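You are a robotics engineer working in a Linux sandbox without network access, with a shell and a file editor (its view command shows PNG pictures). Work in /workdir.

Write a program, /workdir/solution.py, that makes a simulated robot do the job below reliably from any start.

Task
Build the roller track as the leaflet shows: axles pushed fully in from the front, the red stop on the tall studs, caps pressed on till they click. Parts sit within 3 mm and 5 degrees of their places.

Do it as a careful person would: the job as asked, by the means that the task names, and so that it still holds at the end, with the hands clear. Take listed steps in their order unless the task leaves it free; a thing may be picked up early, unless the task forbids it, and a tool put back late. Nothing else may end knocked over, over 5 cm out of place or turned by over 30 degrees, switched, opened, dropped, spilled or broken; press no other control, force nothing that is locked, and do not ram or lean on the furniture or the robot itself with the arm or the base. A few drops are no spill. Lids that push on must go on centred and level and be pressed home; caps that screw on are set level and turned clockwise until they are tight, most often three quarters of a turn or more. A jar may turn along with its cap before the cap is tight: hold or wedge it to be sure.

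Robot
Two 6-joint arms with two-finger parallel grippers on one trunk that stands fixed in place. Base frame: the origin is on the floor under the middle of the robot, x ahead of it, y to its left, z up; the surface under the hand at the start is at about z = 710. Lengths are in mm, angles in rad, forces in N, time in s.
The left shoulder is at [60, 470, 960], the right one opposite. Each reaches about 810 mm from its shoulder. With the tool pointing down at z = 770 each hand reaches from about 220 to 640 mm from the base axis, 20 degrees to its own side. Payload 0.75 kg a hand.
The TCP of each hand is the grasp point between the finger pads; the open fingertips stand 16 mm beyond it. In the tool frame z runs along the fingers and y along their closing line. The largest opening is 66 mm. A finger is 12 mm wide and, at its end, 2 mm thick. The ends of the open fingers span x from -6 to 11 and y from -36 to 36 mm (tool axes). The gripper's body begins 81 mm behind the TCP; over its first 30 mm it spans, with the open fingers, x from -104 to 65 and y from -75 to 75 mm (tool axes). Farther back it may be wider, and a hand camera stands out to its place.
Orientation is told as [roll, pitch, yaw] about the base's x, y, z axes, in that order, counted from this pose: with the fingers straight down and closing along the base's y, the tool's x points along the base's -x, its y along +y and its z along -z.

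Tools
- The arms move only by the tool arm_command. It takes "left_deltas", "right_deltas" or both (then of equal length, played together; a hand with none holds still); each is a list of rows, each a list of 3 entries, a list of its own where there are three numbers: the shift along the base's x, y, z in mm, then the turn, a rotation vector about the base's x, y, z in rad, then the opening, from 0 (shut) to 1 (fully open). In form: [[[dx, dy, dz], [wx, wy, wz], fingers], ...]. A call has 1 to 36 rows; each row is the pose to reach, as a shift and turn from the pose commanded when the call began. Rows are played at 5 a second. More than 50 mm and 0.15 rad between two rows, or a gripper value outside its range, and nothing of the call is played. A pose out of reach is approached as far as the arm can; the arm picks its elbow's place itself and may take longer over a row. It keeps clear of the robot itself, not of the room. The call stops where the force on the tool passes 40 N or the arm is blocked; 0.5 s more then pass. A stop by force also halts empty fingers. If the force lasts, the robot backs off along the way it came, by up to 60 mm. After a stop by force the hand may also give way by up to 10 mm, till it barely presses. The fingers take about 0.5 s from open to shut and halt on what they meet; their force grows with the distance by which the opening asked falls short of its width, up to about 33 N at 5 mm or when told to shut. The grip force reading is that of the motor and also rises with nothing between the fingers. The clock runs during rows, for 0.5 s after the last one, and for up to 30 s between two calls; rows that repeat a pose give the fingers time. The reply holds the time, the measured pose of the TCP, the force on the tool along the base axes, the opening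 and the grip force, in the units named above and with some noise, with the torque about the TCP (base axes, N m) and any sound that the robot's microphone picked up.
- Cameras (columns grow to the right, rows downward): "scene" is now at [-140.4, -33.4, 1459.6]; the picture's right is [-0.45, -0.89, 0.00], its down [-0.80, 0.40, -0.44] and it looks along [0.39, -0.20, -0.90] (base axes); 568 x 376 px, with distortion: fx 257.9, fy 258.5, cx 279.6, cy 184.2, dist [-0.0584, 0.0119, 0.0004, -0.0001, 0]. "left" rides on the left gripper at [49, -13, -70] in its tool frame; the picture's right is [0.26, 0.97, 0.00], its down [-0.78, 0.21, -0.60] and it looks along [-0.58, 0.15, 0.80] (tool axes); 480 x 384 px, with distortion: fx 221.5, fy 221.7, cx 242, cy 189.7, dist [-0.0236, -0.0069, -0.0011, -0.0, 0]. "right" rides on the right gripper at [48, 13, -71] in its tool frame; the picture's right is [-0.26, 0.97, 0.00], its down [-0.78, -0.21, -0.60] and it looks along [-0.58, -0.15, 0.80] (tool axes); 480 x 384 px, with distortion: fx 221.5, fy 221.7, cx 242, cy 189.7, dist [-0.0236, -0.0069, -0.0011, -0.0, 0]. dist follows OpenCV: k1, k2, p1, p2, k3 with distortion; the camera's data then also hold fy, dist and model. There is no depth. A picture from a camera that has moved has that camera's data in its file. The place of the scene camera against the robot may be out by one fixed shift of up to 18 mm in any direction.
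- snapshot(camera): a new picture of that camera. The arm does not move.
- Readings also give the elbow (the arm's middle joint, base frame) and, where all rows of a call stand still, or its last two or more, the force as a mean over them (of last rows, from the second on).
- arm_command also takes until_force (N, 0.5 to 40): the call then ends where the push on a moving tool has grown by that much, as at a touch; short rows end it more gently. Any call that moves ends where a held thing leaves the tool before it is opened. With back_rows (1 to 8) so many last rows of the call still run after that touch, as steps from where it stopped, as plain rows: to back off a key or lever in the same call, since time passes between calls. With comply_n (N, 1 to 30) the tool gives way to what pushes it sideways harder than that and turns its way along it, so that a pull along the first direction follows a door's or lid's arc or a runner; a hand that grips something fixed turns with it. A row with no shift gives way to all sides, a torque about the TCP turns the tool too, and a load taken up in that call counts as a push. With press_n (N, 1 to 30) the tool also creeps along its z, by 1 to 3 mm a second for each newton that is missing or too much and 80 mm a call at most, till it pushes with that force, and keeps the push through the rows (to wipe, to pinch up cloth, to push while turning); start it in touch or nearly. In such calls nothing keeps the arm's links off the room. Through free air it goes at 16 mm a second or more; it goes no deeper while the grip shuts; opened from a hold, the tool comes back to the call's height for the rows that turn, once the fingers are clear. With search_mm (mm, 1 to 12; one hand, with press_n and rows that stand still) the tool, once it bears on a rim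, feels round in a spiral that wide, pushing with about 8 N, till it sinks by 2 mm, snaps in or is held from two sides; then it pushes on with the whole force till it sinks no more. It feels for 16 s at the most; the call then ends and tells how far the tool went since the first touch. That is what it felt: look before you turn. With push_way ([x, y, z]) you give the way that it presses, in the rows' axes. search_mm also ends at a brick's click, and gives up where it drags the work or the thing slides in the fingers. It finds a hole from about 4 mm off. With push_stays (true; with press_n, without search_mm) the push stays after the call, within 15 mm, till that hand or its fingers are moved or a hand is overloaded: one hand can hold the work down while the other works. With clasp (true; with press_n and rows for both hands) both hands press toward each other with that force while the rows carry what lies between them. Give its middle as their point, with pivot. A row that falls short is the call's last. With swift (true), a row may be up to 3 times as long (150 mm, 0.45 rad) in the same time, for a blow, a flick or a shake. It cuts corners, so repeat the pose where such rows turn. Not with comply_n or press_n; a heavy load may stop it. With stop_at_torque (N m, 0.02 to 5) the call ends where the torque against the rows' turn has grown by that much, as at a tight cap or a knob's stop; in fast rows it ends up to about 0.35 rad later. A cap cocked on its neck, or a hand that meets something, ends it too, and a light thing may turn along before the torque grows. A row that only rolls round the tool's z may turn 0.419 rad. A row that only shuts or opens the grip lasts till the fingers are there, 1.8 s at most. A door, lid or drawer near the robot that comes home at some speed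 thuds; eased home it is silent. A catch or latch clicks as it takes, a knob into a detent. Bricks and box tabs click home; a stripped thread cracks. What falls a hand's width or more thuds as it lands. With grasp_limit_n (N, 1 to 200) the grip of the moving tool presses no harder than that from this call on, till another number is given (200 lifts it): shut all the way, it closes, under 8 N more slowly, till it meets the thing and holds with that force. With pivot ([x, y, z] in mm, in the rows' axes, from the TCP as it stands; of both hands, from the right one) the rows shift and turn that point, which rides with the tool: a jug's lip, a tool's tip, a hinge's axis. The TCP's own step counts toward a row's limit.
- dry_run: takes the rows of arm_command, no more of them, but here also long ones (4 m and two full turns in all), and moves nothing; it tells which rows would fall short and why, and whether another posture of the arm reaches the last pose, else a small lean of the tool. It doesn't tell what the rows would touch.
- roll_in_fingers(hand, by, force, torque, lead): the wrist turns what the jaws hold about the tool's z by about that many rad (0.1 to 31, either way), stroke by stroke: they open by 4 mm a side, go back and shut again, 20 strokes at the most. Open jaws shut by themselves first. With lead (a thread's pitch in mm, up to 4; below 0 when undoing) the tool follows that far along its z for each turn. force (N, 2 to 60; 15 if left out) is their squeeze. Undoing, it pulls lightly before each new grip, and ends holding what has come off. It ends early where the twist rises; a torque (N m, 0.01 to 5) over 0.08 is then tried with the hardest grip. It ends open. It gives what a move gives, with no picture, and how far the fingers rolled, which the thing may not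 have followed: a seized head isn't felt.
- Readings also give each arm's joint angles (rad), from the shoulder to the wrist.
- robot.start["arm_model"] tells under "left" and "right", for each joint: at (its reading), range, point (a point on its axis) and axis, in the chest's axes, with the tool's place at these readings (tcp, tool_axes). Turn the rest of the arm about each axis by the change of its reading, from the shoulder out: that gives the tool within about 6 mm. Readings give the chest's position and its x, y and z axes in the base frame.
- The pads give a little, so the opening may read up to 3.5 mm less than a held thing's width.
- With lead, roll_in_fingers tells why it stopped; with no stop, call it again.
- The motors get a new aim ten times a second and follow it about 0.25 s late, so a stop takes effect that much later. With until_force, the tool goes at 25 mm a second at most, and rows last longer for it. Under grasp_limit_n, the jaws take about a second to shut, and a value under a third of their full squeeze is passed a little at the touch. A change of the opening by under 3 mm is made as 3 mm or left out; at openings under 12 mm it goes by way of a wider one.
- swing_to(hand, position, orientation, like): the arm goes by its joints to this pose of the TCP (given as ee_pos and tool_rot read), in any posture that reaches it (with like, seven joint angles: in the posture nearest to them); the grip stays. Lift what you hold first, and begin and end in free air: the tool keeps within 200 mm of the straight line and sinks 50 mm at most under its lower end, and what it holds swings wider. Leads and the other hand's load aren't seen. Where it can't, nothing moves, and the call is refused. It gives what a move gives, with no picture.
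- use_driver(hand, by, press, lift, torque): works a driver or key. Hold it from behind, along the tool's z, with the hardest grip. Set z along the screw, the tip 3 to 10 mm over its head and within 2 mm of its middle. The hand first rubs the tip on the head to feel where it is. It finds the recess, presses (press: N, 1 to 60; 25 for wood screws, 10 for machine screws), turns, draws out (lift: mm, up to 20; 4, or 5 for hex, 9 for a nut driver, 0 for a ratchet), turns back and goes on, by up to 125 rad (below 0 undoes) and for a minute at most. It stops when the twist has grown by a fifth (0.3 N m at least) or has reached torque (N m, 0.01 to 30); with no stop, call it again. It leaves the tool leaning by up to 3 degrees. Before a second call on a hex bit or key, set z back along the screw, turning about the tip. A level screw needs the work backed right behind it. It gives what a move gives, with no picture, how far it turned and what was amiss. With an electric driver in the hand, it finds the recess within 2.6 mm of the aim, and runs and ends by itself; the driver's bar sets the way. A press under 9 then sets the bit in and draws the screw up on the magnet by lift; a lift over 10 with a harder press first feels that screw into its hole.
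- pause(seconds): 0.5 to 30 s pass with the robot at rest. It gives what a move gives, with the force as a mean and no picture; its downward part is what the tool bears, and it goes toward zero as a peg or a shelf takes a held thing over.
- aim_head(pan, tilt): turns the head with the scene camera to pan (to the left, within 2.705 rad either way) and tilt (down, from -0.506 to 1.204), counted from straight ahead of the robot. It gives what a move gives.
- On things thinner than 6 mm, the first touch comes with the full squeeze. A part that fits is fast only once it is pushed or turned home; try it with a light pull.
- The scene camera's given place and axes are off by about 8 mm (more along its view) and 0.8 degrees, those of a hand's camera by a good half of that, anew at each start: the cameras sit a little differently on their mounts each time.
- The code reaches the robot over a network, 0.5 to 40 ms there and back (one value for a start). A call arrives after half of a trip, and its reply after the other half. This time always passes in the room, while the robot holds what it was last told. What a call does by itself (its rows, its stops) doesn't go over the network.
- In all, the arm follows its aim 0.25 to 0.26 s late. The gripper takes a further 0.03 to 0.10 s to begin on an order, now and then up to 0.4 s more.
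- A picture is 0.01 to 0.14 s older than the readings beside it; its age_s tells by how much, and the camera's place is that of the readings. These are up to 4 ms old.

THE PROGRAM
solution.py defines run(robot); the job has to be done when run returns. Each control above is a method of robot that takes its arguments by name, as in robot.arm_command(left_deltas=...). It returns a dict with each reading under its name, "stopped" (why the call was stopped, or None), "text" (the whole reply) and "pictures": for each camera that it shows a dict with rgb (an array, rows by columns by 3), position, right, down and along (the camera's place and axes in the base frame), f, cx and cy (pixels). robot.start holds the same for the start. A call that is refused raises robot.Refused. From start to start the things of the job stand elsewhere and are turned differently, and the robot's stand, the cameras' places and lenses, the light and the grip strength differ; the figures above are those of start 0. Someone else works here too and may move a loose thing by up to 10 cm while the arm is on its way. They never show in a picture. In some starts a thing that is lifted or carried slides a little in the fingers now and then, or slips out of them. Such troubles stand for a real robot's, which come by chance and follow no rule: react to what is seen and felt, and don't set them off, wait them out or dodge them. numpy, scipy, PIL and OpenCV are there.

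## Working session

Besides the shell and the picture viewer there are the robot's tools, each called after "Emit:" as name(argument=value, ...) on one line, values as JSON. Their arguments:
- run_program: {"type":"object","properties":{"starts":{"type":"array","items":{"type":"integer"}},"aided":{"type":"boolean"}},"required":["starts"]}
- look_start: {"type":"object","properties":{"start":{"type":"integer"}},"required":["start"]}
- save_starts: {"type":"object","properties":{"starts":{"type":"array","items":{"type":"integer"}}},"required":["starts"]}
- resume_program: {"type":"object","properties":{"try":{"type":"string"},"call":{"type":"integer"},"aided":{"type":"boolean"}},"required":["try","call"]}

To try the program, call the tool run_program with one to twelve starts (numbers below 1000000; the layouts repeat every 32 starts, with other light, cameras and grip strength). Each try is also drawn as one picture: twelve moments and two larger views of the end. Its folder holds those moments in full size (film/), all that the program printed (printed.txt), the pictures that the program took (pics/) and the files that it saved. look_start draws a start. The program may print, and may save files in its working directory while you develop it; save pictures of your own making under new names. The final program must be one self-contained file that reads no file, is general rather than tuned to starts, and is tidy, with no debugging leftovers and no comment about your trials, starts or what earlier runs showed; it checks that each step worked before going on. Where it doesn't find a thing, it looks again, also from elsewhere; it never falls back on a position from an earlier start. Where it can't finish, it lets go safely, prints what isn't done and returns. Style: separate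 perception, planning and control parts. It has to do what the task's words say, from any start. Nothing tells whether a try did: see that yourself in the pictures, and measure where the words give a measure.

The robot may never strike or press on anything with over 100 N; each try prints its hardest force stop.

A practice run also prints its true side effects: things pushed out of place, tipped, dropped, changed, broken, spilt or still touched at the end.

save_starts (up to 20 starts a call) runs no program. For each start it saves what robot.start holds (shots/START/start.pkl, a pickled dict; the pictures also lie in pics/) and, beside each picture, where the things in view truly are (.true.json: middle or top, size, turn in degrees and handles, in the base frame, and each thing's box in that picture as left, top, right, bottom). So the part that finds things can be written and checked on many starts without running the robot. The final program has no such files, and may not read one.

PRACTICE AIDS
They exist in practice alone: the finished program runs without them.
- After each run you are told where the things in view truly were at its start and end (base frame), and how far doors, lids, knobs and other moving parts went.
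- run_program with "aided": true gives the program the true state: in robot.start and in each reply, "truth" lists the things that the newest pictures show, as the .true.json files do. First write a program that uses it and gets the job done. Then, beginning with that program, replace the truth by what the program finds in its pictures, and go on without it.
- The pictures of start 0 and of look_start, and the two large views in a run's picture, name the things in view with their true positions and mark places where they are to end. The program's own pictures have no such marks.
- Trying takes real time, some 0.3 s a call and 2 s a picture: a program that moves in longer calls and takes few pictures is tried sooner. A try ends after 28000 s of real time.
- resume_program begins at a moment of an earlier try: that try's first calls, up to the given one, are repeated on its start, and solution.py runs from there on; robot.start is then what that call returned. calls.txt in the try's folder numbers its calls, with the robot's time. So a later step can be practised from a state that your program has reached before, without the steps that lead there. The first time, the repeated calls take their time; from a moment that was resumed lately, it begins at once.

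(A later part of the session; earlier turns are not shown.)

```bash
cd /workdir; cat src/k_robot.py src/j_arm.py
```

```text
from j_arm import *


class Worker:
    """Both arms and the cameras together: going places, looking, taking hold and letting go."""

    def __init__(self, robot):
        self.robot, self.scene = robot, Scene(robot)
        self.arms = [Arm(robot, self.scene, hand) for hand in self.scene.hands]

    def arm_of(self, hand):
        return self.arms[self.scene.hands.index(hand)]

    def other(self, arm):
        return self.arms[1 - self.arms.index(arm)]

    def skin(self, arm):
        part = self.scene.load(arm.hand)
        held = [] if part is None else [apply(part.local, part.kind.skin)]
        return np.vstack([hand_skin(arm.hand.opening)] + held)

    def space(self, arm):
        return Space(self.scene, arm.hand, arm_entries(self.other(arm).hand))

    def rest_posture(self, arm):
        return arm.hand.chain.solve(pose((330, 340 if arm is self.arms[0] else -420, 1010), np.diag([-1.0, 1, -1])))

    def try_travel(self, arm, goal):
        """Goes to a posture by a clear way, if there is one."""
        space, skin = self.space(arm), self.skin(arm)
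        corners = space.clearance(goal, skin, 1) > 0 and (space.route(goal, skin, 15) or space.route(goal, skin, 5))
        if not corners:
            return False
        postures = []
        for a, b in zip([arm.hand.q] + corners, corners):
            if np.abs(a - b).max() > 1e-6:
                line = space.between(a, b, 25, 0.085)
                share = np.arange(1, len(line) + 1) / len(line)
                postures += [a + (b - a) * s for s in share * share * (3 - 2 * share)]
        if postures:
            arm.follow(postures)
        if not arm.synced:
            arm.swing(arm.aim)
        return True

    def travel(self, arm, goal):
        """Goes to a posture, sending the other arm to its rest if that is in the way."""
        if goal is not None and not self.try_travel(arm, goal):
            self.try_travel(self.other(arm), self.rest_posture(self.other(arm)))
            goal = goal if self.try_travel(arm, goal) else None
        if goal is None:
            raise Trouble("no clear way was found")

    def make_room(self, arm, tools):
        """Sends the other arm to its rest if it is in the way of the hand at any of these poses."""
        other, skin = self.other(arm), self.skin(arm)
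        obstacles = Obstacles(arm_entries(other.hand))
        if any(obstacles.clearance(apply(tool, skin), 5) < 5 for tool in tools):
            self.try_travel(other, self.rest_posture(other))

    def open_hand(self, arm):
        if arm.opening < WIDEST:
            arm.grip(WIDEST)

    def back_off(self, arm):
        """Draws an empty hand back from whatever it is close to, and opens it."""
        hand = arm.hand
        if self.scene.load(hand) is None:
            if hand.opening > arm.opening + 3:
                arm.grip(hand.opening + RELEASE_PLAY)
            for _ in range(3):
                if self.space(arm).clearance(hand.q, hand_skin(WIDEST), 8) < 8:
                    back = -18 * hand.local[:3, 2]
                    tools = [shifted(hand.local, way) for way in (back + 6 * Z, back * Z + 6 * Z, back - 8 * X)]
                    arm.move(next((tool for tool in tools if hand.posture(tool) is not None), hand.local), 10, False)
            self.open_hand(arm)

    def survey(self):
        """Finds the kit and its parts, and how each arm and camera really stands."""
        scene = self.scene
        shots = [[Picture(hand.lens, hand.camera)] for hand in scene.hands]
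        for arm, pictures in zip(self.arms, shots):
            arm.swing(self.rest_posture(arm))
            pictures.append(scene.shoot(arm.hand))
        for pan in (None, -0.4, 0, -0.8, 0.4):
            if pan is not None:
                self.robot.aim_head(pan=pan, tilt=1.0)
            if scene.overview():
                break
        else:
            raise Trouble("the kit was not found")
        for arm, pictures, side in zip(self.arms, shots, (1, -1)):
            hand, known = arm.hand, False
            for target, distance in (((-50, 90), 330), ((-40, 230), 260), ((-60, 60), 250)):
                space = self.space(arm)
                options = views(space, np.array([target[0], target[1] * side, 0]), (distance, distance + 60), (50, 65))
                if not any(space.clearance(q, self.skin(arm), 50) >= 50 and self.try_travel(arm, q) for _, q in options):
                    continue
                if known:
                    scene.look([hand], (10, 6, 4, 3, 2))
                else:
                    scene.pictures = [scene.shoot(hand)]
                    pictures += scene.pictures
                    known = scene.mount_camera(hand, pictures) and scene.register(hand, pictures[-1], 0.65)
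                if known:
                    scene.audit()
                    scene.take_stock((ROLLER, RAIL, STOP, CAP), scene.pictures)
                    scene.check_saddles(scene.pictures)
            if not known:
                raise Trouble(f"the {hand.side} camera did not find the kit")
            self.travel(arm, self.rest_posture(arm))
        for kind in KINDS:
            self.search(kind)

    def view(self, target, distances, across=0 * X):
        """Looks at a place from above, with whichever empty hand does that best; tells whether one could."""
        options = [(cost, arm, q) for arm in self.arms if self.scene.load(arm.hand) is None
                   for cost, q in views(self.space(arm), np.asarray(target, float), distances, (50, 70), across)]
        for _, arm, q in sorted(options, key=lambda option: option[0])[:60]:
            if Space(self.scene, arm.hand).clearance(q, hand_skin(WIDEST), 45) >= 45:
                self.open_hand(arm)
                self.make_room(arm, [arm.hand.place(q)])
                if self.try_travel(arm, q):
                    self.scene.look([arm.hand], (10, 6, 4, 3, 2))
                    self.scene.audit()
                    return True
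        return False

    def search(self, kind):
        """Looks over the board from one place after another, till no part of this kind is missing."""
        scene = self.scene
        last = scene.last_seen.get(kind.name, np.eye(4))[:3, 3] * (1, 1, 0)
        places = sorted(product((-150, 40), (-280, -100, 100, 280), (0,)), key=lambda place: norm(place - last))
        for place, distance in [(last, 290)] + [(place, 240) for place in places]:
            if scene.missing(kind) and self.view(place, (distance, distance + 50, distance + 100)):
                pictures = scene.album()
                if kind.name in scene.last_seen and (guess := scene.seek(kind, pictures)):
                    for across in guess.world[:3, :2].T:
                        pictures += scene.album() if self.view(guess.world[:3, 3], (200, 250, 300), across) else []
                scene.take_stock((kind,), pictures)

    def verify(self, part):
        """Takes a close look at a part, and forgets it if it isn't to be found there."""
        part.cov, part.built = part.cov + spread(2, 2), False
        if self.view(part.world[:3, 3], (170, 210, 260, 320)) and part in self.scene.parts and self.scene.missed(part):
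            if not self.scene.relocate(part, spread(6, 8)):
                self.scene.lose(part)

    def follow_up(self, part, planned):
        """Makes sure that a part to be taken is still about where it was when that was planned."""
        print("target", part.kind.name, "%d/%.2f" % self.scene.fit.support([part]), gap(part.world, planned)[:3])  # dev
        doubt = part.sliding(6) if part.parent else spread((8, 8, 1), (1, 1, 8))
        if not self.scene.seen(part) and not self.scene.relocate(part, doubt):
            if part.parent is None:
                self.scene.lose(part)
            raise Trouble(f"the {part.kind.name} is no longer where it was")
        if np.abs(part.keys - apply(planned, part.kind.keys)).max() > (18 if part.parent else 9):
            raise Trouble(f"the {part.kind.name} has moved")

    def close_in(self, arm, part, grip, width):
        """Brings the open hand by sight from before a part to a pose in its frame, and shuts it on this width."""
        hands, planned = [arm.hand] + [part.parent] * bool(part.parent), part.world
        self.scene.look(hands, (8, 5, 3, 2))
        self.follow_up(part, planned)
        arm.move(part.world @ grip @ pose(-28 * Z))
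        self.scene.look(hands)
        self.follow_up(part, planned)
        arm.opening = width + REACH_PLAY
        for back, speed in ((6, 10), (0, 6)):
            arm.move(part.world @ grip @ pose(-back * Z), speed)
            self.scene.look(hands)
            print("close", "%d/%.2f" % self.scene.fit.support([part]), gap(arm.hand.local, part.world @ grip)[:3])  # dev
        arm.grip(0)
        if abs(arm.hand.opening - width + 1) > 4:
            arm.grip(width + REACH_PLAY)
            arm.move(arm.hand.local @ pose(-30 * Z), 10, False)
            if part.parent is None:
                self.scene.lose(part)
            raise Trouble(f"the fingers missed the {part.kind.name}")

    def pick(self, part, transfer, way_out):
        arm, relative = self.arm_of(transfer.hand), inv(part.world) @ transfer.picked
        tool = transfer.picked @ transfer.grip
        self.open_hand(arm)
        self.make_room(arm, [tool, tool @ pose(-30 * Z)])
        self.travel(arm, arm.hand.posture(tool @ pose(-55 * Z)))
        part.cov = part.cov + spread((1.5, 1.5, 0.2), (0.2, 0.2, 1))
        self.close_in(arm, part, relative @ transfer.grip, part.kind.width)
        part.attach(arm.hand, part.world @ relative)
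        lifted = shifted(arm.hand.local, way_out)
        arm.move(lifted, 10, False)
        if (lifted - arm.hand.local)[:3, 3] @ unit(way_out) > 9:
            arm.move(shifted(lifted, -way_out), 10, False)
            self.release(arm)
            raise Trouble(f"the {part.kind.name} is held fast")
        self.look_at_load(arm, [arm.hand], (8, 5, 3, 2), 1.5)
        return arm

    def hand_over(self, giver, seat):
        """Passes a toppled bar to the other hand, which then holds it a quarter turn nearer to upright."""
        part, taker = self.scene.load(giver.hand), self.other(giver)
        kind, grip = part.kind, inv(part.local)
        plan = plan_hand_over(self.scene, part, giver.hand, grip, takings(self.scene, part, taker.hand, seat))
        if plan is None:
            return None
        print("hand over", giver.hand.side, round(plan.cost, 1), plan.air[:3, 3], plan.air[:3, 1] * 100, grip[:3, 3], plan.grip[:3, 3])  # dev
        self.make_room(giver, [plan.air @ grip])
        self.travel(giver, giver.hand.posture(plan.air @ grip))
        self.look_at_load(giver, [giver.hand], (8, 5, 3, 2), 1.5)
        self.open_hand(taker)
        tool = part.world @ plan.turn @ plan.grip
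        if (q := taker.hand.posture(tool @ pose(-STAND_OFF * Z))) is None or not self.try_travel(taker, q):
            raise Trouble(f"no clear way to the {kind.name} was found")
        taker.move(tool @ pose(-55 * Z))
        self.close_in(taker, part, plan.turn @ plan.grip, kind.righted.width)
        part.become(kind.righted, part.local @ plan.turn)
        part.attach(taker.hand, part.world)
        giver.grip(kind.width + RELEASE_PLAY)
        giver.move(giver.hand.local @ pose(-30 * Z), 10)
        giver.opening = WIDEST
        giver.move(giver.hand.local @ pose((30 - STAND_OFF) * Z))
        self.look_at_load(taker, self.scene.hands, (8, 5, 3, 2), 1.5)
        return taker

    def look_at_load(self, arm, hands, windows=(5, 3, 2), sliding=0.5):
        """Looks, and seeks the held part anew if it isn't where the fingers had it."""
        part = self.scene.load(arm.hand)
        self.scene.look(hands, windows, sliding)
        if self.scene.missed(part) and not part.firm:
            self.scene.relocate(part, part.sliding(6))

    def watch(self, arm, goal, elevations=ANY_HEIGHT):
        """Brings the other hand's camera to where it sees the held part best on its way to the goal."""
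        part, watcher, hand = self.scene.load(arm.hand), self.other(arm), arm.hand
        entries, now = arm_entries(hand), hand.q
        hand.set(arm.line(goal @ inv(part.local), [1])[0], hand.opening)
        entries += arm_entries(hand)
        hand.set(now, hand.opening)
        self.open_hand(watcher)
        options = plan_view(self.scene, Space(self.scene, watcher.hand, entries), part, [hand], elevations)
        return any(self.try_travel(watcher, q) for q in options)

    def examine(self, arm, t):
        """Shows the held part, near a pose, to the other hand's camera from two ways, to learn how it is held."""
        part = self.scene.load(arm.hand)
        q = plan_showing(Space(self.scene, arm.hand), self.other(arm).hand, part, t)
        if q is not None:
            self.make_room(arm, [arm.hand.place(q)])
            self.travel(arm, q)
        part.square()
        part.cov = part.sliding(2) + part.about_pads(spread(0.4, 0.4))
        for elevations in (FROM_THE_SIDE, FROM_ABOVE):
            if self.watch(arm, part.world, elevations):
                self.look_at_load(arm, self.scene.hands, (8, 5, 3, 2), 0.2)
                print("examined", "%d/%.2f" % self.scene.fit.support([part], self.scene.pictures[1 - self.arms.index(arm)]), self.other(arm).hand.camera.world[:3, 3] - part.keys[0], apply(part.local, part.kind.keys[0]))  # dev
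        part.firm = self.scene.seen(part)

    def let_down(self, arm):
        """Lowers the held part onto whatever lies under it, and lets go."""
        space, skin, tool = self.space(arm), self.skin(arm), arm.hand.local
        while (q := space.posture(shifted(tool, -3 * Z))) is not None and space.clearance(q, skin, 2) > 0:
            tool = shifted(tool, -3 * Z)
        arm.move(tool, 8, False)
        self.release(arm)

    def release(self, arm, fall=0, bore=None):
        """Lets go of the held part, which may then slide down by so much, or only along the x of a bore's pose."""
        part, doubt = self.scene.load(arm.hand), spread((4, 4, 4 + fall / 2), 5)
        part.detach()
        arm.grip(part.kind.width + RELEASE_PLAY)
        part.local = shifted(part.local, -fall * Z)
        if bore is not None:
            part.local = bore @ pose(apply(inv(bore), part.local[:3, 3]) * X)
            part.cov, doubt = spread((2, 0.4, 0.4), 0.2), spread((6, 0.6, 0.6), 0.3)
        arm.move(arm.hand.local @ pose(-30 * Z), 10)
        self.open_hand(arm)
        self.scene.look(self.scene.hands)
        if self.scene.missed(part) or fall > 4:
            self.scene.relocate(part, doubt)
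from i_plan import *


class Arm:
    """Drives one hand. Its joints rest short of their aims, by their sag and friction; the aims make up for that."""

    STIFFNESS = np.array([500, 265, 370, 100, 170, 100])

    def __init__(self, robot, scene, hand):
        self.robot, self.scene, self.hand = robot, scene, hand
        self.aim, self.opening, self.synced = hand.q.copy(), WIDEST, False
        self.way, self.bias = np.ones(6), np.zeros((2, 6))
        self.reply, self.clicks = robot.start, 0

    @property
    def force(self):
        """The force with which the tool presses, in the kit's axes."""
        return -self.hand.stand[:3, :3] @ self.reply[self.hand.side + "_contact_force"]

    def lead(self, q, way):
        """How far the aims lie from the joints when these have just moved the given ways (1 or -1)."""
        loads = self.hand.chain.loads(q)
        sag = loads * [0, 3.5, 1.8, 8, 8, 0] + [0, 0.5, 0, 0, 0, 0]
        friction = np.array([2.3, 4 + 2.2 * abs(loads[1]), 5, 3.5, 3.5, 3.5])
        return (way * friction - sag) / 1000 + np.where(way > 0, *self.bias)

    def take(self, reply, aim):
        """Notes the reply to a command that was to end at this aim."""
        self.reply, self.aim = reply, aim
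        heard = [line for line in reply["text"].splitlines() if line.startswith("heard")]
        self.clicks += any("snap" in line or "click" in line for line in heard)
        if reply["stopped"]:
            self.aim, self.synced = np.array(reply[self.hand.side + "_joint angles"])[JOINTS], False
            self.scene.jolt(2)
        self.scene.read(reply)
        if reply["stopped"]:
            raise Stopped(f"the {self.hand.side} arm was stopped: {reply['stopped']}")

    def swing(self, q):
        """Sets the aim outright, in free air."""
        tool = self.hand.chain.pose(q)
        angles = Rotation.from_matrix(tool[:3, :3] * (-1, 1, -1)).as_euler("xyz")
        self.synced = True
        self.take(self.robot.swing_to(hand=self.hand.side, position=tool[:3, 3].tolist(), orientation=angles.tolist(),
                                      like=np.insert(q, 2, 0).tolist()), q)

    def play(self, aims):
        """Sends the joints' aims, one for each row unless they lie far apart."""
        fine, aims = [], list(np.clip(aims, *(self.hand.chain.limits + (0.004, -0.004)).T))
        for before, aim in zip([self.aim] + aims, aims):
            step = gap(self.hand.chain.pose(aim), self.hand.chain.pose(before))
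            fine += list(np.linspace(before, aim, int(max(norm(step[:3]) / 44, norm(step[3:]) / 0.135)) + 2)[1:])
        for at in range(0, len(fine), 36):
            start, chunk = self.hand.chain.pose(self.aim), fine[at:at + 36]
            steps = [gap(self.hand.chain.pose(aim), start).tolist() for aim in chunk]
            rows = [[step[:3], step[3:], self.opening / WIDEST] for step in steps]
            self.take(self.robot.arm_command(**{self.hand.side + "_deltas": rows}), chunk[-1])

    def follow(self, postures, free=True):
        """Moves through postures, one for each row. In free air, how far they are missed is learnt."""
        aims, before = [], self.hand.q
        for q in postures:
            moving = np.abs(q - before) > 0.0012
            self.way, before = np.where(moving, np.sign(q - before), self.way), np.where(moving, q, before)
            aims.append(q + self.lead(q, self.way))
        self.play(aims)
        if free and self.synced:
            miss = np.clip(postures[-1] - self.hand.q, -0.01, 0.01)
            self.bias += miss * np.where([self.way > 0, self.way < 0], 0.25, 0.12)

    def line(self, tool, shares):
        """The postures at these shares of the straight way to a pose."""
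        step = gap(tool, self.hand.local)
        postures = [self.hand.posture(nudged(self.hand.local, step * share)) for share in shares]
        if any(q is None for q in postures) or np.abs(np.diff([self.hand.q] + postures, axis=0)).max() > 1:
            raise Trouble("a place is out of reach")
        return np.array(postures)

    def move(self, tool, speed=20, free=True):
        """Moves the tool straight to a pose, by so many mm a row at the most."""
        step = gap(tool, self.hand.local)
        count = int(max(norm(step[:3]) / speed, norm(step[3:]) / (0.005 * speed))) + 1
        self.follow(self.line(tool, np.arange(1, count + 1) / count), free)

    def sway(self, way, mouth):
        """Two joint steps that move the points at a mouth by 1 mm across the way. They spare the sticky shoulder."""
        hand, across = self.hand, np.linalg.svd([way])[2][1:].T
        jacobian = np.kron(np.eye(2), hand.stand[:3, :3]) @ hand.chain.jacobian(hand.q)
        rows = [(np.eye(3) - 0.7 * np.outer(way, way)) @ (jacobian[:3] + np.cross(jacobian[3:].T, lever).T)
                for lever in np.array(mouth.points + mouth.pivots) - hand.local[:3, 3]]
        wanted = np.vstack([across] * len(mouth.points) + [0 * across] * (len(mouth.pivots) + 2))
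        return np.linalg.lstsq(np.vstack(rows + [np.diag([25, 3000, 25, 15, 15, 15])]), wanted, rcond=None)[0].T

    def feel(self, tool, way, mouth, radius):
        """Moves the tool slowly to a pose, circling on the way, so that what it holds slips off the rim of a mouth."""
        rows = np.arange(1, 37)
        angles, radii = rows * np.pi / 3, radius * np.interp(rows, (6, 12, 30, 33), (0, 1, 1, 0))
        circles = (radii * [np.cos(angles), np.sin(angles)]).T @ self.sway(way, mouth)
        shares = np.interp(rows, (0, 3, 8, 30, 36), (0, 0.25, 0.42, 0.65, 1))
        self.follow(self.line(tool, shares) + circles, False)

    def grip(self, opening):
        """Opens or shuts the fingers; if a stop halts them on their way, they are sent on once more."""
        self.opening = float(np.clip(opening, 0, WIDEST))
        try:
            self.play([self.aim])
        except Stopped:
            self.follow([self.hand.q], False)

    def push(self, tool, force):
        """Aims at a pose and beyond it, so far that the tool would press there with this force."""
        q = self.line(tool, [1])[0]
        give = self.hand.chain.jacobian(q)[:3].T @ (force @ self.hand.stand[:3, :3]) / 1000 / self.STIFFNESS
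        self.way = np.where(give > 0, 1.0, -1.0)
        self.play(list(np.linspace(self.aim, q + give + self.lead(q, np.clip(give / 0.004, -1, 1)), 4)[1:]))

    def bear(self, tool, way, limit):
        """Presses ever harder along the way, and not across it, till a click, the limit, or the pose is well passed."""
        tool = shifted(self.hand.local, way * ((tool - self.hand.local)[:3, 3] @ way))
        asked, clicks = np.zeros(3), self.clicks
        for count in range(16):
            felt = self.force @ way
            beyond = (self.hand.local - tool)[:3, 3] @ way
            print("   bear", asked, self.force, round(beyond, 1), self.clicks - clicks)  # dev
            if self.clicks > clicks or beyond > 4 or count and felt >= limit:
                break
            asked += way * np.clip(limit - felt, 2, 6) - (0.4 if count else 0) * (self.force - felt * way)
            self.push(tool, asked)
```

```bash
cd /workdir; cat src/l_job.py
```

```text
from k_robot import *

ATTEMPTS = 8


class Job(Worker):
    """Builds the track in the leaflet's order."""

    def __init__(self, robot):
        super().__init__(robot)
        self.clicks_before = {}

    @property
    def clicks(self):
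        return sum(arm.clicks for arm in self.arms)

    @property
    def carrier(self):
        return next((arm for arm in self.arms if self.scene.load(arm.hand)), None)

    def misfit(self, part, goal, way):
        offsets = part.keys - apply(goal, part.kind.keys)
        print("keys", offsets.ravel())  # dev
        return lag_and_aside(offsets, way)

    def approach(self, arm, seat):
        """Brings the held part before a seat, under the other hand's eye; gives the pose that it is to end in."""
        part = self.scene.load(arm.hand)
        for count in range(4):
            grip = inv(part.local)
            cost, goal = seat.best(Space(self.scene, arm.hand), part.kind, grip, start=arm.hand.q)
            print("approach", round(cost, 1))  # dev
            if goal is None:
                return None
            before = shifted(goal, -seat.stroke * seat.way)
            if part.kind is AXLE and seat.mouths and count == 0:
                part.firm = False
                self.examine(arm, before)
                continue
            self.make_room(arm, [goal @ grip, before @ grip])
            self.travel(arm, arm.hand.posture(before @ grip))
            self.watch(arm, goal)
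            self.look_at_load(arm, self.scene.hands, (8, 5, 3, 2), 1.5)
            if np.abs(apply(grip @ part.local, part.kind.keys) - part.kind.keys).max() < 5:
                break
        return goal

    def carry(self, arm, target, way, inside):
        """Moves the held part to a pose, in free air or inside a seat, and looks; gives its misfit."""
        part = self.scene.load(arm.hand)
        arm.move(target @ inv(part.local), 8 if inside else 6, not inside)
        self.look_at_load(arm, self.scene.hands)
        return self.misfit(part, target, way)

    def enter(self, arm, seat, goal, mouth, blocks):
        """Lines the held part up with a mouth and feels it in, more widely after each block; tells if it went in."""
        part, way, inside = self.scene.load(arm.hand), seat.way, mouth is not seat.mouths[0]
        if not inside:
            goal = shifted(goal, np.cross(way, self.scene.random.normal(0, 0.4 * min(blocks, 3), 3)))
            if seat.bore is not None:
                goal = shifted(goal, (0, -2.3, 2.3)[blocks % 3] * arm.hand.local[:3, 1])
            for before in (7, 3, 3, 3, 3):
                lag, aside = self.carry(arm, shifted(goal, -(mouth.before + before) * way), way, False)
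                if before < 4 and aside < 1.6 and abs(lag) < 2:
                    break
        else:
            self.advance(arm, seat, goal, mouth.before + 3)
        target = shifted(goal, -(mouth.before - 6.5) * way)
        arm.feel(target @ inv(part.local), way, mouth, 1.7 + 0.5 * min(blocks, 3))
        self.look_at_load(arm, self.scene.hands, sliding=1)
        return self.misfit(part, target, way)[0] < 2.8

    def advance(self, arm, seat, goal, end):
        """Slides the held part, in growing steps, till so far before the goal or a stall; gives the way that is left."""
        part, way = self.scene.load(arm.hand), seat.way
        left = self.misfit(part, goal, way)[0] - end
        for step in (8, 16, 40, 40, 40):
            if abs(left) < 2:
                break
            wanted = left - np.clip(left, -step, step)
            left = wanted + self.carry(arm, shifted(goal, -(end + wanted) * way), way, True)[0]
            if abs(left - wanted) > 4.5 or wanted == 0 and step > 8 and left < 3:
                break
        return left

    def thread(self, arm, seat, goal):
        """Takes the held part from before a seat through its mouths and to the goal."""
        part, ends = self.scene.load(arm.hand), [mouth.before + 3 for mouth in seat.mouths[1:]] + [0]
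        for mouth, end in zip(seat.mouths, ends):
            for blocks in range(4):
                if self.enter(arm, seat, goal, mouth, blocks):
                    if self.advance(arm, seat, goal, end) < (5 if end else seat.glide):
                        break
                print("BLOCKED", part.kind.name, mouth.before, blocks, arm.force)  # dev
                self.scene.jolt(0.5)
                part.firm = False
            else:
                raise Trouble(f"the {part.kind.name} would not go in")
        if not seat.mouths and self.advance(arm, seat, goal, 0) > seat.glide:
            raise Trouble(f"the {part.kind.name} would not go down")

    def withdraw(self, arm, seat, goal):
        """Takes the held part back out of a seat; if it is stuck there, lets go of it."""
        try:
            self.look_at_load(arm, self.scene.hands, (8, 5, 3, 2), 1.5)
            stuck = self.advance(arm, seat, goal, seat.stroke) < -16
        except Trouble:
            stuck = seat.lag(self.scene.load(arm.hand)) < seat.stroke - 16 if self.carrier else False
        if stuck:
            self.release(arm, 0, seat.bore)

    def insert(self, arm, seat, goal):
        """Sets the held part into the seat before it, and lets go."""
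        try:
            self.thread(arm, seat, goal)
        except Trouble:
            if self.carrier:
                self.withdraw(arm, seat, goal)
            raise
        self.release(arm, max((self.scene.load(arm.hand).world - goal)[2, 3], 0) * -seat.way[2], seat.bore)

    def put_down(self, arm, wanted=None):
        """Sets the held part down: on the wanted spot, else on the handiest one, else where it came from."""
        part, space = self.scene.load(arm.hand), Space(self.scene, arm.hand)
        handiest = sorted(spots(self.scene, part.kind), key=lambda spot: spot.best(space, part.kind, inv(part.local))[0])
        for spot in filter(None, [wanted, *handiest, part.origin is not None and Seat(part.origin)]):
            if (goal := self.approach(arm, spot)) is not None:
                self.insert(arm, spot, goal)
                return
        raise Trouble(f"there is no place to put the {part.kind.name} down")

    def fetch(self, kind, seat):
        """Gets a part into a hand that can take it to the seat; one that is in the seat's way comes first."""
        for _ in range(4):
            if not self.scene.loose(kind):
                raise Trouble(f"one {kind.name} can't be found")
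            parts = [part for part in self.scene.loose(kind) if part.kind is kind]
            toppled = [part for part in self.scene.loose(kind) if part not in parts]
            if plan := plan_righting(self.scene, toppled, seat, 50 if parts else 200):
                return self.pick(*plan, 25 * Z)
            if not parts:
                break
            nearest = min(parts, key=lambda part: (seat.lag(part), norm((part.world - seat.pose)[:3, 3])))
            lag = seat.lag(nearest)
            in_the_way = lag < np.inf or norm((nearest.world - seat.pose)[:3, 3]) < 45
            parts = [nearest] if in_the_way else parts
            if (plan := plan_fetch(self.scene, parts, seat) or plan_rescue(self.scene, parts)) is None:
                break
            part, transfer, spot = plan
            print("fetch", round(transfer.cost, 1), transfer.hand.side, part.world[:3, 3], spot and spot.pose[:3, 3])  # dev
            arm = self.pick(part, transfer, 25 * Z if lag == np.inf else (lag - seat.stroke) * seat.way)
            if spot is None:
                return arm
            self.put_down(arm, spot)
        raise Trouble(f"no {kind.name} can be brought to its place")

    def seated(self, kind, seat):
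        """The part that sits in this seat, if there is one."""
        for part in self.scene.parts:
            if part.kind is kind and part.parent is None and seat.lag(part) < seat.slack:
                part.built = True
                return part
        return None

    def place(self, kind, seat):
        """Puts a part into a seat, unless one is there; gives that part."""
        if self.carrier is None:
            self.search(kind)
            if part := self.seated(kind, seat):
                return part
        arm = self.carrier or self.fetch(kind, seat)
        part = self.scene.load(arm.hand)
        while part.kind.righted and part.kind.proper is kind and (taker := self.hand_over(arm, seat)):
            arm = taker
        if part.kind is not kind or (goal := self.approach(arm, seat)) is None:
            self.put_down(arm)
            raise Trouble(f"the {kind.name} needs another grip")
        self.insert(arm, seat, goal)
        print("placed", kind.name, "%d/%.2f" % self.scene.fit.support([part]), np.round(self.misfit(part, goal, seat.way), 1))  # dev
        if self.scene.missed(part) or seat.lag(part) > seat.slack:
            self.verify(part)
        if not self.seated(kind, seat):
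            raise Trouble(f"the {kind.name} did not stay in its place")
        return part

    def poise(self, part, seat, point):
        """Sets shut fingertips before a point of a part; gives the arm, and the tool's pose once the part is home."""
        lag, way = max(seat.lag(part) + seat.short, 0), seat.way
        hand, tool = plan_press(self.scene, part, seat.home, point, way, lag + 14)
        if hand is None:
            raise Trouble(f"no hand can press on the {part.kind.name}")
        arm, start = self.arm_of(hand), shifted(tool, -way * (lag + 14))
        arm.grip(0)
        self.make_room(arm, [tool, start])
        self.travel(arm, hand.posture(start))
        self.scene.look(self.scene.hands, (8, 5, 3, 2))
        for _ in range(3):
            arm.move(shifted(tool, -way * (lag + 5)), 6)
            self.scene.look(self.scene.hands)
            if norm(np.cross((hand.local - tool)[:3, 3], way)) < 2:
                break
        return arm, tool

    def bring_forward(self):
        """Moves the caps that the rails would shut in to the front of the board, as far as that can be done."""
        if self.carrier:
            self.put_down(self.carrier)
        self.search(CAP)
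        rails = [(RAIL.solids[0], rail_seat(x).home, 0) for x in (-STUD_X, STUD_X)]
        for cap in self.scene.loose(CAP):
            if not can_be_taken(self.scene, cap, rails) and (plan := plan_rescue(self.scene, [cap])):
                _, transfer, spot = plan
                print("forward", cap.world[:3, 3], round(transfer.cost, 1), transfer.hand.side, spot.pose[:3, 3])  # dev
                self.put_down(self.pick(cap, transfer, 25 * Z), spot)

    def rail(self, x):
        self.place(RAIL, rail_seat(x))

    def roller(self, y):
        self.place(ROLLER, roller_seat(self.scene, y))

    def axle(self, y):
        seat = axle_seat(self.scene, y)
        part = self.place(AXLE, seat)
        arm, tool = self.poise(part, seat, np.array([-63.5, 0, -5]))
        for beyond in (-1, 1.5):
            arm.move(shifted(tool, beyond * X), 4, False)
            print("pushed", gap(arm.hand.local, tool)[:3], arm.force)  # dev
        if (tool - arm.hand.local)[0, 3] > 4:
            arm.bear(tool, X, 15)
        lag = (tool - arm.hand.local)[0, 3]
        arm.move(shifted(arm.hand.local, -15 * X), 8, False)
        self.back_off(arm)
        part.local, part.cov = shifted(seat.home, -max(lag - 3, 0) * X), spread((2, 0.5, 0.5), 0.3)
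        self.scene.look(self.scene.hands)
        print("home", "%d/%.2f" % self.scene.fit.support([part]), gap(part.world, seat.home)[:3])  # dev
        if not self.scene.seen(part) or seat.lag(part) + seat.short > 2:
            self.verify(part)
        if not self.seated(AXLE, seat) or seat.lag(part) + seat.short > 2:
            if seat.lag(part) > 3:
                part.built = False
                self.fetch(AXLE, seat)
            raise Trouble("the axle would not go all the way in")

    def stop(self):
        self.place(STOP, stop_seat())

    def cap(self, x, y):
        seat, before = cap_seat(x, y), self.clicks_before.setdefault((x, y), self.clicks)
        part = self.place(CAP, seat)
        if self.clicks == before:
            arm, tool = self.poise(part, seat, 8.5 * Z)
            arm.move(shifted(tool, Z), 4, False)
            arm.bear(tool, -Z, 35)
            arm.move(shifted(arm.hand.local, 22 * Z), 8, False)
            part.local, part.cov = seat.home, spread(1, 1)
        if self.clicks == before:
            self.verify(part)
            raise Trouble("the cap did not click")

    def inspect(self):
        """Looks the track over from the front, and pushes home any axle that stands out."""
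        for part in self.scene.built(AXLE):
            part.cov = part.cov + spread((1.5, 0.2, 0.2), 0.1)
        for y in SLOTS[1::3]:
            self.view((-55, y, AXLE_HEIGHT), (170, 210, 260))
        for y in SLOTS:
            seat = axle_seat(self.scene, y)
            print("final", np.round(min(seat.lag(part) for part in self.scene.built(AXLE)) + seat.short, 1))  # dev
            if min(seat.lag(part) for part in self.scene.built(AXLE)) + seat.short > 2:
                self.axle(y)

    def retire(self):
        """Lets go of whatever is held, and takes both arms to their rests."""
        if self.carrier:
            (self.put_down if self.scene.setbacks < 3 else self.let_down)(self.carrier)
        for arm in self.arms:
            self.back_off(arm)
        for arm in self.arms:
            self.travel(arm, self.rest_posture(arm))

    def persist(self, step, *arguments):
        """Does a step; after a trouble, gets the hands clear and takes it up again. Gives the last trouble, if it fails."""
        for self.scene.setbacks in range(ATTEMPTS):
            try:
                for arm in self.arms if self.scene.setbacks else ():
                    self.back_off(arm)
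                step(*arguments)
                return None
            except (Trouble, self.robot.Refused, np.linalg.LinAlgError) as trouble:
                print("TROUBLE", self.scene.setbacks, trouble)  # dev
                reason = str(trouble)
        return reason

    def stages(self):
        """Each stage as (its name, the kind of part that it adds, its step, the arguments of each of its turns)."""
        return [("finding the parts", None, self.survey, [()]),
                ("bringing the caps within reach", None, self.bring_forward, [()]),
                ("the rails", RAIL, self.rail, [(STUD_X,), (-STUD_X,)]),
                ("the rollers", ROLLER, self.roller, [(y,) for y in SLOTS]),
                ("the axles", AXLE, self.axle, [(y,) for y in SLOTS]),
                ("the stop", STOP, self.stop, [()]),
                ("the caps", CAP, self.cap, [(x, y) for y in (-STUD_Y, STUD_Y) for x in (STUD_X, -STUD_X)]),
                ("the last check", None, self.inspect, [()])]

    def build(self):
        """Goes through the stages for as long as each part gets to its seat; gives what isn't done."""
        undone, stages = [], self.stages()
        for number, (name, kind, step, turns) in enumerate(stages):
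            for count, arguments in enumerate(turns):
                if reason := self.persist(step, *arguments):
                    undone.append(f"{name} ({reason})")
                    if number == 0 or kind and len(self.scene.built(kind)) <= count:
                        return undone + [stage[0] for stage in stages[number + 1:]]
        return undone


def run(robot):
    job = Job(robot)
    undone = job.build()
    if reason := job.persist(job.retire):
        undone.append(f"clearing the hands ({reason})")
    print("Not done: " + "; ".join(undone) if undone else "The roller track is built.")
```

```bash
cd /workdir; cat src/i_plan.py
```

```text
from h_space import *

LEANS = either_way(15, 25, 35, 45) * DEG
# How much wider than a part the fingers are when they reach for it and when they let go of it.
REACH_PLAY, RELEASE_PLAY = 12, 7
# How far back a hand stands before it takes a part from the other one, and after it has given one.
STAND_OFF = 90
# How steeply a camera looks down, in degrees.
FROM_ABOVE, FROM_THE_SIDE, ANY_HEIGHT = (55, 70), (15, 28), (20, 35, 50, 70)


def tool_turn(kind, side, lean):
    """How the tool is turned in a part's frame: closing across it, one way round or the other, and leaning along it."""
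    return rot(kind.closing * lean) @ basis(np.cross(side * kind.closing, -Z), side * kind.closing)


def grips(kind, fine=False):
    """The poses, in a part's frame, in which the tool can hold it; the fine choice adds more, and higher ones."""
    twists, rises, leans = (0,), (0,), LEANS
    if fine and kind is CAP:
        twists, rises, leans = np.array([0, 7, 14]) * DEG, (0, 3), np.arange(-50, 51, 5) * DEG
    elif fine and kind.proper is STOP:
        rises = (0, 4, 7)
    for point, side, lean, twist, rise in product(kind.grips, (1,) if kind is CAP else (1, -1), leans, twists, rises):
        r = rot(Z * twist) @ tool_turn(kind, side, lean)
        yield pose(point + rise * Z - r @ (FINGER_X, 0, FINGER_END - kind.depth), r)


def spins(kind, t):
    """The poses that are the same as this one but for a turn about a round part's axis."""
    if kind.axis is None:
        return [t]
    if kind is CAP:
        return [t @ pose(r=rot(Z * angle)) for angle in np.arange(0, 360, 20) * DEG]
    level = basis(t[:3, 0], np.cross(Z, t[:3, 0]))
    return [pose(t[:3, 3], level @ rot(X * angle)) for angle in LEANS]


def as_picked(kind, t, fine=False):
    """The poses in which a part lying at t may come to be in the fingers, each with a cost.

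    The fingers can tip a bar, and with the fine choice also push it aside as they shut.
    """
    if kind.axis is not None:
        return [(spun, 0) for spun in spins(kind, t)]
    skews, shifts = ((0, 8, 14, 20), (0, 4)) if fine else ((0, 4, 8, 14), (0,))
    return [(t @ pose(sign * shift * X, rot(sign * skew * DEG * Y)), skew / 2.5 + shift)
            for sign, skew, shift in product((1, -1), skews, shifts) if sign > 0 or skew or shift]


def as_placed(kind, t):
    """The poses that do for a part that is to be at t."""
    return [(spun, 0) for end in kind.ends for spun in spins(kind, t @ end)]


def strain(kind, grip):
    """The cost of holding a bar off its middle."""
    return (apply(grip, (FINGER_X, 0, 8))[1] * (kind.solids[0].high - kind.solids[0].low).prod() / 2e6) ** 2


def sweep(q, other):
    """The cost of swinging a held part far round between two postures."""
    return 0 if other is None else 1.5 * (np.maximum(np.abs(q - other) - 1.3, 0) ** 2).sum()


def cheapest(space, options, grip, skin, shifts, bound=np.inf, other=None):
    """Of the (pose, cost) options for a part, the best for the arm at all the shifts; gives (cost, pose).

    The part is carried from there to the other posture, or back, if one is given.
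    """
    ranked, best = [], (bound, None)
    for t, cost in options:
        postures = list(takewhile(lambda q: q is not None, (space.posture(shifted(t @ grip, s)) for s in shifts)))
        if len(postures) == len(shifts):
            cost += space.whim() + max(map(space.effort, postures)) + sweep(postures[0], other)
            ranked.append((cost, t, postures))
    for cost, t, postures in sorted(ranked, key=lambda entry: entry[0]):
        if cost >= best[0]:
            break
        clearance = min(space.clearance(q, skin, 4) for q in postures)
        cost += (4 - clearance) ** 2 / 2 + 25 * max(1 - clearance, 0)
        if clearance > -2 and cost < best[0]:
            best = (cost, t)
    return best


# A narrow opening that a part meets so far before its seat, at these points, while it is held at the pivots.
Mouth = namedtuple("Mouth", "before points pivots", defaults=[[]])


class Seat:
    """Where a part belongs, the mouths that it passes, in their order, and the way that it comes.

    It is let go so far short of its home, and counts as set once it is within the slack of that.
    Where it binds in the hand within the glide of that, it is left to slide down by itself.
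    """

    def __init__(self, home, mouths=(), way=-Z, short=0, slack=3):
        self.home, self.mouths, self.way, self.short, self.slack = home, mouths, way, short, slack
        self.bore = home if way is X else None
        self.pose = shifted(home, -short * way)
        self.stroke = (mouths[0].before if mouths else 5) + 14
        self.glide = max(9, mouths[-1].before - 20) if mouths else 6

    def best(self, space, kind, grip, bound=np.inf, start=None):
        return cheapest(space, as_placed(kind, self.pose), grip, hand_skin(kind.width + RELEASE_PLAY),
                        [0 * self.way, -self.stroke * self.way], bound, start)

    def lag(self, part):
        """How far a part on its way into the seat is from where it is let go; infinite if it is elsewhere."""
        offsets = min((part.keys - apply(t, part.kind.keys) for t, _ in as_placed(part.kind, self.pose)), key=norm)
        lag, aside = lag_and_aside(offsets, self.way)
        return lag if aside < (6 if self.bore is None else 15) and -self.short - 6 < lag < self.stroke else np.inf


def lag_and_aside(offsets, way):
    """How far the offsets go against the way, and how far across it, at the most."""
    return (offsets @ -way).max(), np.linalg.norm(np.cross(offsets, way), axis=1).max()


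def rail_seat(x):
    tall, short = (x, -STUD_Y, 80), (x, STUD_Y, 60)
    return Seat(pose((x, 0, 33)), [Mouth(74.2, [tall, short]), Mouth(52.2, [short], [tall])])


def roller_seat(scene, y):
    x = np.mean([rail.world[0, 3] for rail in scene.built(RAIL)])
    return Seat(pose((x, y, 40.7)), [Mouth(28.3, [(-40, y, RAIL_TOP), (40, y, RAIL_TOP)])])


def axle_seat(scene, y):
    front = min(scene.built(RAIL), key=lambda rail: rail.world[0, 3]).world[:3, 3]
    near, far = (-STUD_X, y, AXLE_HEIGHT), (41, y, AXLE_HEIGHT)
    return Seat(pose((front[0] - 7 + 51.4, y + front[1], AXLE_HEIGHT)),
                [Mouth(104, [near]), Mouth(89, [near]), Mouth(8, [far], [near])], X, 11, 25)


def stop_seat():
    studs = [(x, -STUD_Y, 80) for x in (-STUD_X, STUD_X)]
    return Seat(pose((0, -STUD_Y, 65), rot(Z * np.pi / 2)), [Mouth(32.2, studs)])


def cap_seat(x, y):
    home = pose((x, y, (STOP_TOP if y < 0 else RAIL_TOP) + 8.5))
    return Seat(home, [Mouth(6.2, [home[:3, 3]])], short=4)


def spots(scene, kind):
    """The places where a part can be put down for a while."""
    if kind is ROLLER:
        seats = [Seat(t) for t in RUNNERS] + [roller_seat(scene, y) for y in SLOTS[3:]]
        return [seat for seat in seats if scene.vacant(kind, [seat.pose])]
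    if kind.proper is RAIL:
        poses = level_poses(list(product((-112, -160), (0, -45, 45), (0,))), [0])
    else:
        yaws = {STOP: (0, np.pi / 2), AXLE: (0, np.pi / 2, -np.pi / 2)}.get(kind.proper, (0,))
        places = [(-135, y, 0) for y in (0, 60, -60, 120, -120)]
        poses = level_poses(places + ([(100, -120, 0), (100, -175, 0)] if kind is CAP else []), yaws)
    return [Seat(t) for t in scene.vacant(kind, poses @ kind.rest)]


Transfer = namedtuple("Transfer", "cost hand picked grip")


def plan_pick(space, kind, lying, grip, bound, end=None, fine=False):
    """The cost of taking a part that lies at a pose with this grip, and the part's pose as it is taken."""
    closing = np.vstack([hand_skin(kind.width + REACH_PLAY), hand_skin(kind.width)])
    options = [(t, cost + strain(kind, grip)) for t, cost in as_picked(kind, lying, fine)]
    return cheapest(space, [option for option in options if option[1] < bound], grip, closing, [0 * Z, 25 * Z], bound, end)


def plan_transfer(scene, part, lying, seat, bound):
    """The best hand and grip to take a part that lies at a pose to a seat; with no hand if there is none."""
    best = Transfer(bound, None, None, None)
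    for hand in scene.hands[::-1]:
        space = Space(scene, hand, (), [part])
        for grip in grips(part.kind):
            cost, placed = seat.best(space, part.kind, grip, best.cost)
            if placed is not None:
                more, picked = plan_pick(space, part.kind, lying, grip, best.cost - cost, hand.posture(placed @ grip))
                if picked is not None:
                    best = Transfer(cost + more, hand, picked, grip)
    return best


def plan_fetch(scene, parts, seat):
    """The best way to bring one of the parts toward a seat: (part, transfer, the spot where it stops over or None)."""
    best, bound = None, 45
    for part in parts:
        if (direct := plan_transfer(scene, part, part.world, seat, bound)).hand:
            best, bound = (part, direct, None), direct.cost
    for spot in spots(scene, parts[0].kind) if bound > 16 else ():
        if norm((spot.pose - seat.pose)[:3, 3]) > 20:
            second = plan_transfer(scene, parts[0], spot.pose, seat, bound - 3)
            for part in parts if second.hand else ():
                if (first := plan_transfer(scene, part, part.world, spot, bound - 2 - second.cost)).hand:
                    best, bound = (part, first, spot), first.cost + second.cost + 1
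    return best


def best_picks(scene, parts, margin):
    """Each (part, space, transfer) that takes one of the parts, by any grip, within a margin of the best one."""
    picks, bound = [], 130
    for part, hand in product(parts, scene.hands):
        space = Space(scene, hand, (), [part])
        for grip in grips(part.kind, True):
            cost, picked = plan_pick(space, part.kind, part.world, grip, bound, fine=True)
            if picked is not None:
                picks.append((part, space, Transfer(cost, hand, picked, grip)))
                bound = min(bound, cost + margin)
    return sorted(picks, key=lambda pick: pick[2].cost)


def plan_rescue(scene, parts):
    """As plan_fetch, for parts that are hard to get at: by whatever grip takes one best, to any handy spot."""
    for part, space, transfer in best_picks(scene, parts, 15):
        start = transfer.hand.posture(transfer.picked @ transfer.grip)
        costs = [(spot.best(space, part.kind, transfer.grip, 45, start)[0], spot) for spot in spots(scene, part.kind)]
        cost, spot = min(costs, key=lambda entry: entry[0], default=(45, None))
        if cost < 45:
            return part, transfer, spot
    return None


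# A bar is held out at the air pose, and taken with a grip in the frame that the turn gives it.
HandOver = namedtuple("HandOver", "cost air turn grip")


def takings(scene, part, hand, seat):
    """The grips in which a hand may take over a toppled bar, with the cost of going on to the seat or to a spot."""
    kind, space, options = part.kind.righted, Space(scene, hand, (), [part]), []
    goals = [(seat, 0)] + [(spot, 12) for spot in spots(scene, kind)[:3]]
    for grip in grips(kind):
        cost = 0 if kind.righted else min(goal.best(space, kind, grip, 45)[0] + extra for goal, extra in goals)
        if cost < 45:
            options += [HandOver(cost + strain(kind, grip), None, end @ QUARTER_ROLL, grip) for end in part.kind.ends]
    return sorted(options, key=lambda option: option.cost)


def meetings(stand, left, right):
    """Poses before the robot for a bar that both tools hold, at these poses in its frame, each from its own side."""
    turn = basis(Y, -Z) @ basis(right[:3, 2] - left[:3, 2], right[:3, 2] + left[:3, 2]).T
    return [stand @ pose((x, 0, z), rot(Z * yaw * DEG) @ rot(-Y * pitch * DEG) @ turn)
            for x, z, pitch, yaw in product((370, 440), (900, 950), (0, 25, 50), (0, 25, -25))]


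def plan_hand_over(scene, part, giver, grip, options, bound=90):
    """The best of the options for the other hand to take a toppled bar out of this grip; None if none will do."""
    kind, taker, best = part.kind, scene.partner(giver), None
    fingers = [(solid, grip @ pose(side * (kind.width + RELEASE_PLAY) / 2 * Y), 0)
               for side in (-1, 1) for solid in finger_solids(side)]
    holding = Obstacles(fingers + [(solid, grip, 10) for solid in giver.solids])
    skins = np.vstack([hand_skin(kind.width), apply(inv(grip), kind.skin)]), hand_skin(WIDEST)
    reaching = np.vstack([hand_skin(kind.righted.width + REACH_PLAY), hand_skin(WIDEST) - 28 * Z])
    spaces, tried = [Space(scene, hand, (), [part]) for hand in (giver, taker)], 0
    for option in takewhile(lambda option: option.cost < bound and tried < 6, options):
        tool = option.turn @ option.grip
        if (room := holding.clearance(apply(tool, reaching), 10)) < 5:
            continue
        tried += 1
        for air in meetings(giver.stand, *((grip, tool) if giver.side == "left" else (tool, grip))):
            uses = [(space, space.posture(air @ t @ pose(-back * Z)), skin)
                    for space, t, skin in zip(spaces, (grip, tool), skins) for back in (0, STAND_OFF)]
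            if all(q is not None for _, q, _ in uses):
                cost = option.cost + (10 - room) + sum(space.effort(q) for space, q, _ in uses) / 4 + scene.whim()
                if cost < bound and all(space.clearance(q, skin, 25) >= 25 for space, q, skin in uses):
                    best, bound = option._replace(cost=cost, air=air), cost
    return best


def plan_righting(scene, parts, seat, bound=200):
    """The best way to pick up one of these toppled bars for a hand-over, as (part, transfer); None if there is none."""
    best, options = None, {}
    for part, _, transfer in best_picks(scene, parts, 20)[:40]:
        if transfer.cost + 5 < bound:
            if (key := (part, transfer.hand)) not in options:
                options[key] = takings(scene, part, scene.partner(transfer.hand), seat)
            if plan := plan_hand_over(scene, part, transfer.hand, transfer.grip, options[key], bound - transfer.cost):
                best, bound = (part, transfer), transfer.cost + plan.cost
    return best


def can_be_taken(scene, part, entries):
    """Whether a hand could well take a part once the other loose ones are gone and these things are in the way."""
    spaces = [Space(scene, hand, entries, [other for other in scene.parts if not other.built]) for hand in scene.hands]
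    return any(plan_pick(space, part.kind, part.world, grip, 24)[1] is not None
               for space, grip in product(spaces, grips(part.kind)))


def plan_press(scene, part, home, point, way, stroke):
    """The best hand, and its pose at the end, for shut fingertips to push a point of a part along the way home.

    The point and the way are in the part's frame.
    """
    best, shifts = (np.inf, None, None), np.linspace(0, -stroke * home[:3, :3] @ way, 3)
    for hand, side, lean in product(scene.hands, (1, -1), LEANS):
        r = tool_turn(part.kind, side, lean)
        if r[:, 2] @ way > 0.25:
            corner = (FINGER_X + np.clip(25 * r[:, 0] @ way, -4.9, 4.9), 0, FINGER_END)
            grip = pose(point - r @ corner, r)
            cost, t = cheapest(Space(scene, hand, (), [part]), as_picked(part.kind, home), grip, hand_skin(0), shifts,
                               best[0])
            if t is not None:
                best = (cost, hand, t @ grip)
    return best[1:]


def views(space, target, distances, elevations, across=0 * X):
    """Each (cost, posture) in which the hand's camera has the target just clear of its fingertips, the best first.

    It is to look across the given direction rather than along it.
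    """
    hand, found = space.hand, []
    sight = hand.camera.local[:3, :3] @ unit((0, -0.2, 1))
    for azimuth, elevation, roll in product(np.arange(0, 360, 22.5) * DEG, np.array(elevations) * DEG, (0, -0.7, 0.7)):
        way = rot(Z * azimuth) @ rot(Y * elevation) @ X
        r = rot(way * roll) @ basis(way, np.cross(Z, way)) @ basis(sight, Y).T
        for distance in distances:
            q = space.posture(pose(target - distance * way - r @ hand.camera.local[:3, 3], r))
            if q is not None:
                found.append((distance / 25 + space.effort(q) / 4 + 20 * (way @ across) ** 2, q))
    return sorted(found, key=lambda entry: entry[0])


def plan_showing(space, other, part, t):
    """The posture that holds a part at a pose, but shifted along y till the other hand's camera can come close."""
    shoulder, skin = apply(other.stand, other.chain.shoulder), hand_skin(part.kind.width)
    skin, tool, best = np.vstack([skin, apply(part.local, part.kind.skin)]), t @ inv(part.local), None
    for shift in np.outer(np.arange(0, 240, 20), Y * np.sign(shoulder[1])):
        tip, q = apply(t, part.kind.keys[0]) + shift, space.posture(shifted(tool, shift))
        if q is not None and abs(tip[1]) < 130 and sweep(q, best) < 1 and space.clearance(q, skin, 4) > 1:
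            best = q
            if norm((tip - shoulder)[:2]) < 660:
                break
    return best


def plan_view(scene, space, part, others, elevations, count=14):
    """The postures from which a free hand's camera, with those of the others, tells most of a part's keys."""
    hand, keys, skin = space.hand, part.keys, hand_skin(WIDEST)
    now, opening, chosen = hand.q, hand.opening, []
    stay = [(0, now)] if elevations is ANY_HEIGHT else []
    for _, q in stay + views(space, keys[0], (150, 190, 240, 300, 380, 480), elevations):
        eye = apply(hand.place(q), hand.camera.local[:3, 3])
        if all(norm(eye - other) > 70 for other, _ in chosen) and space.clearance(q, skin, 18) >= (18 if chosen else 12):
            chosen.append((eye, q))
            if len(chosen) == count:
                break
    doubts = []
    for _, q in chosen:
        hand.set(q, WIDEST)
        doubts.append(scene.doubt(part, [hand, *others]) * (0.8 if q is now else 1) * (1 + scene.whim() / 10))
    hand.set(now, opening)
    return [chosen[k][1] for k in np.argsort(doubts)]
```

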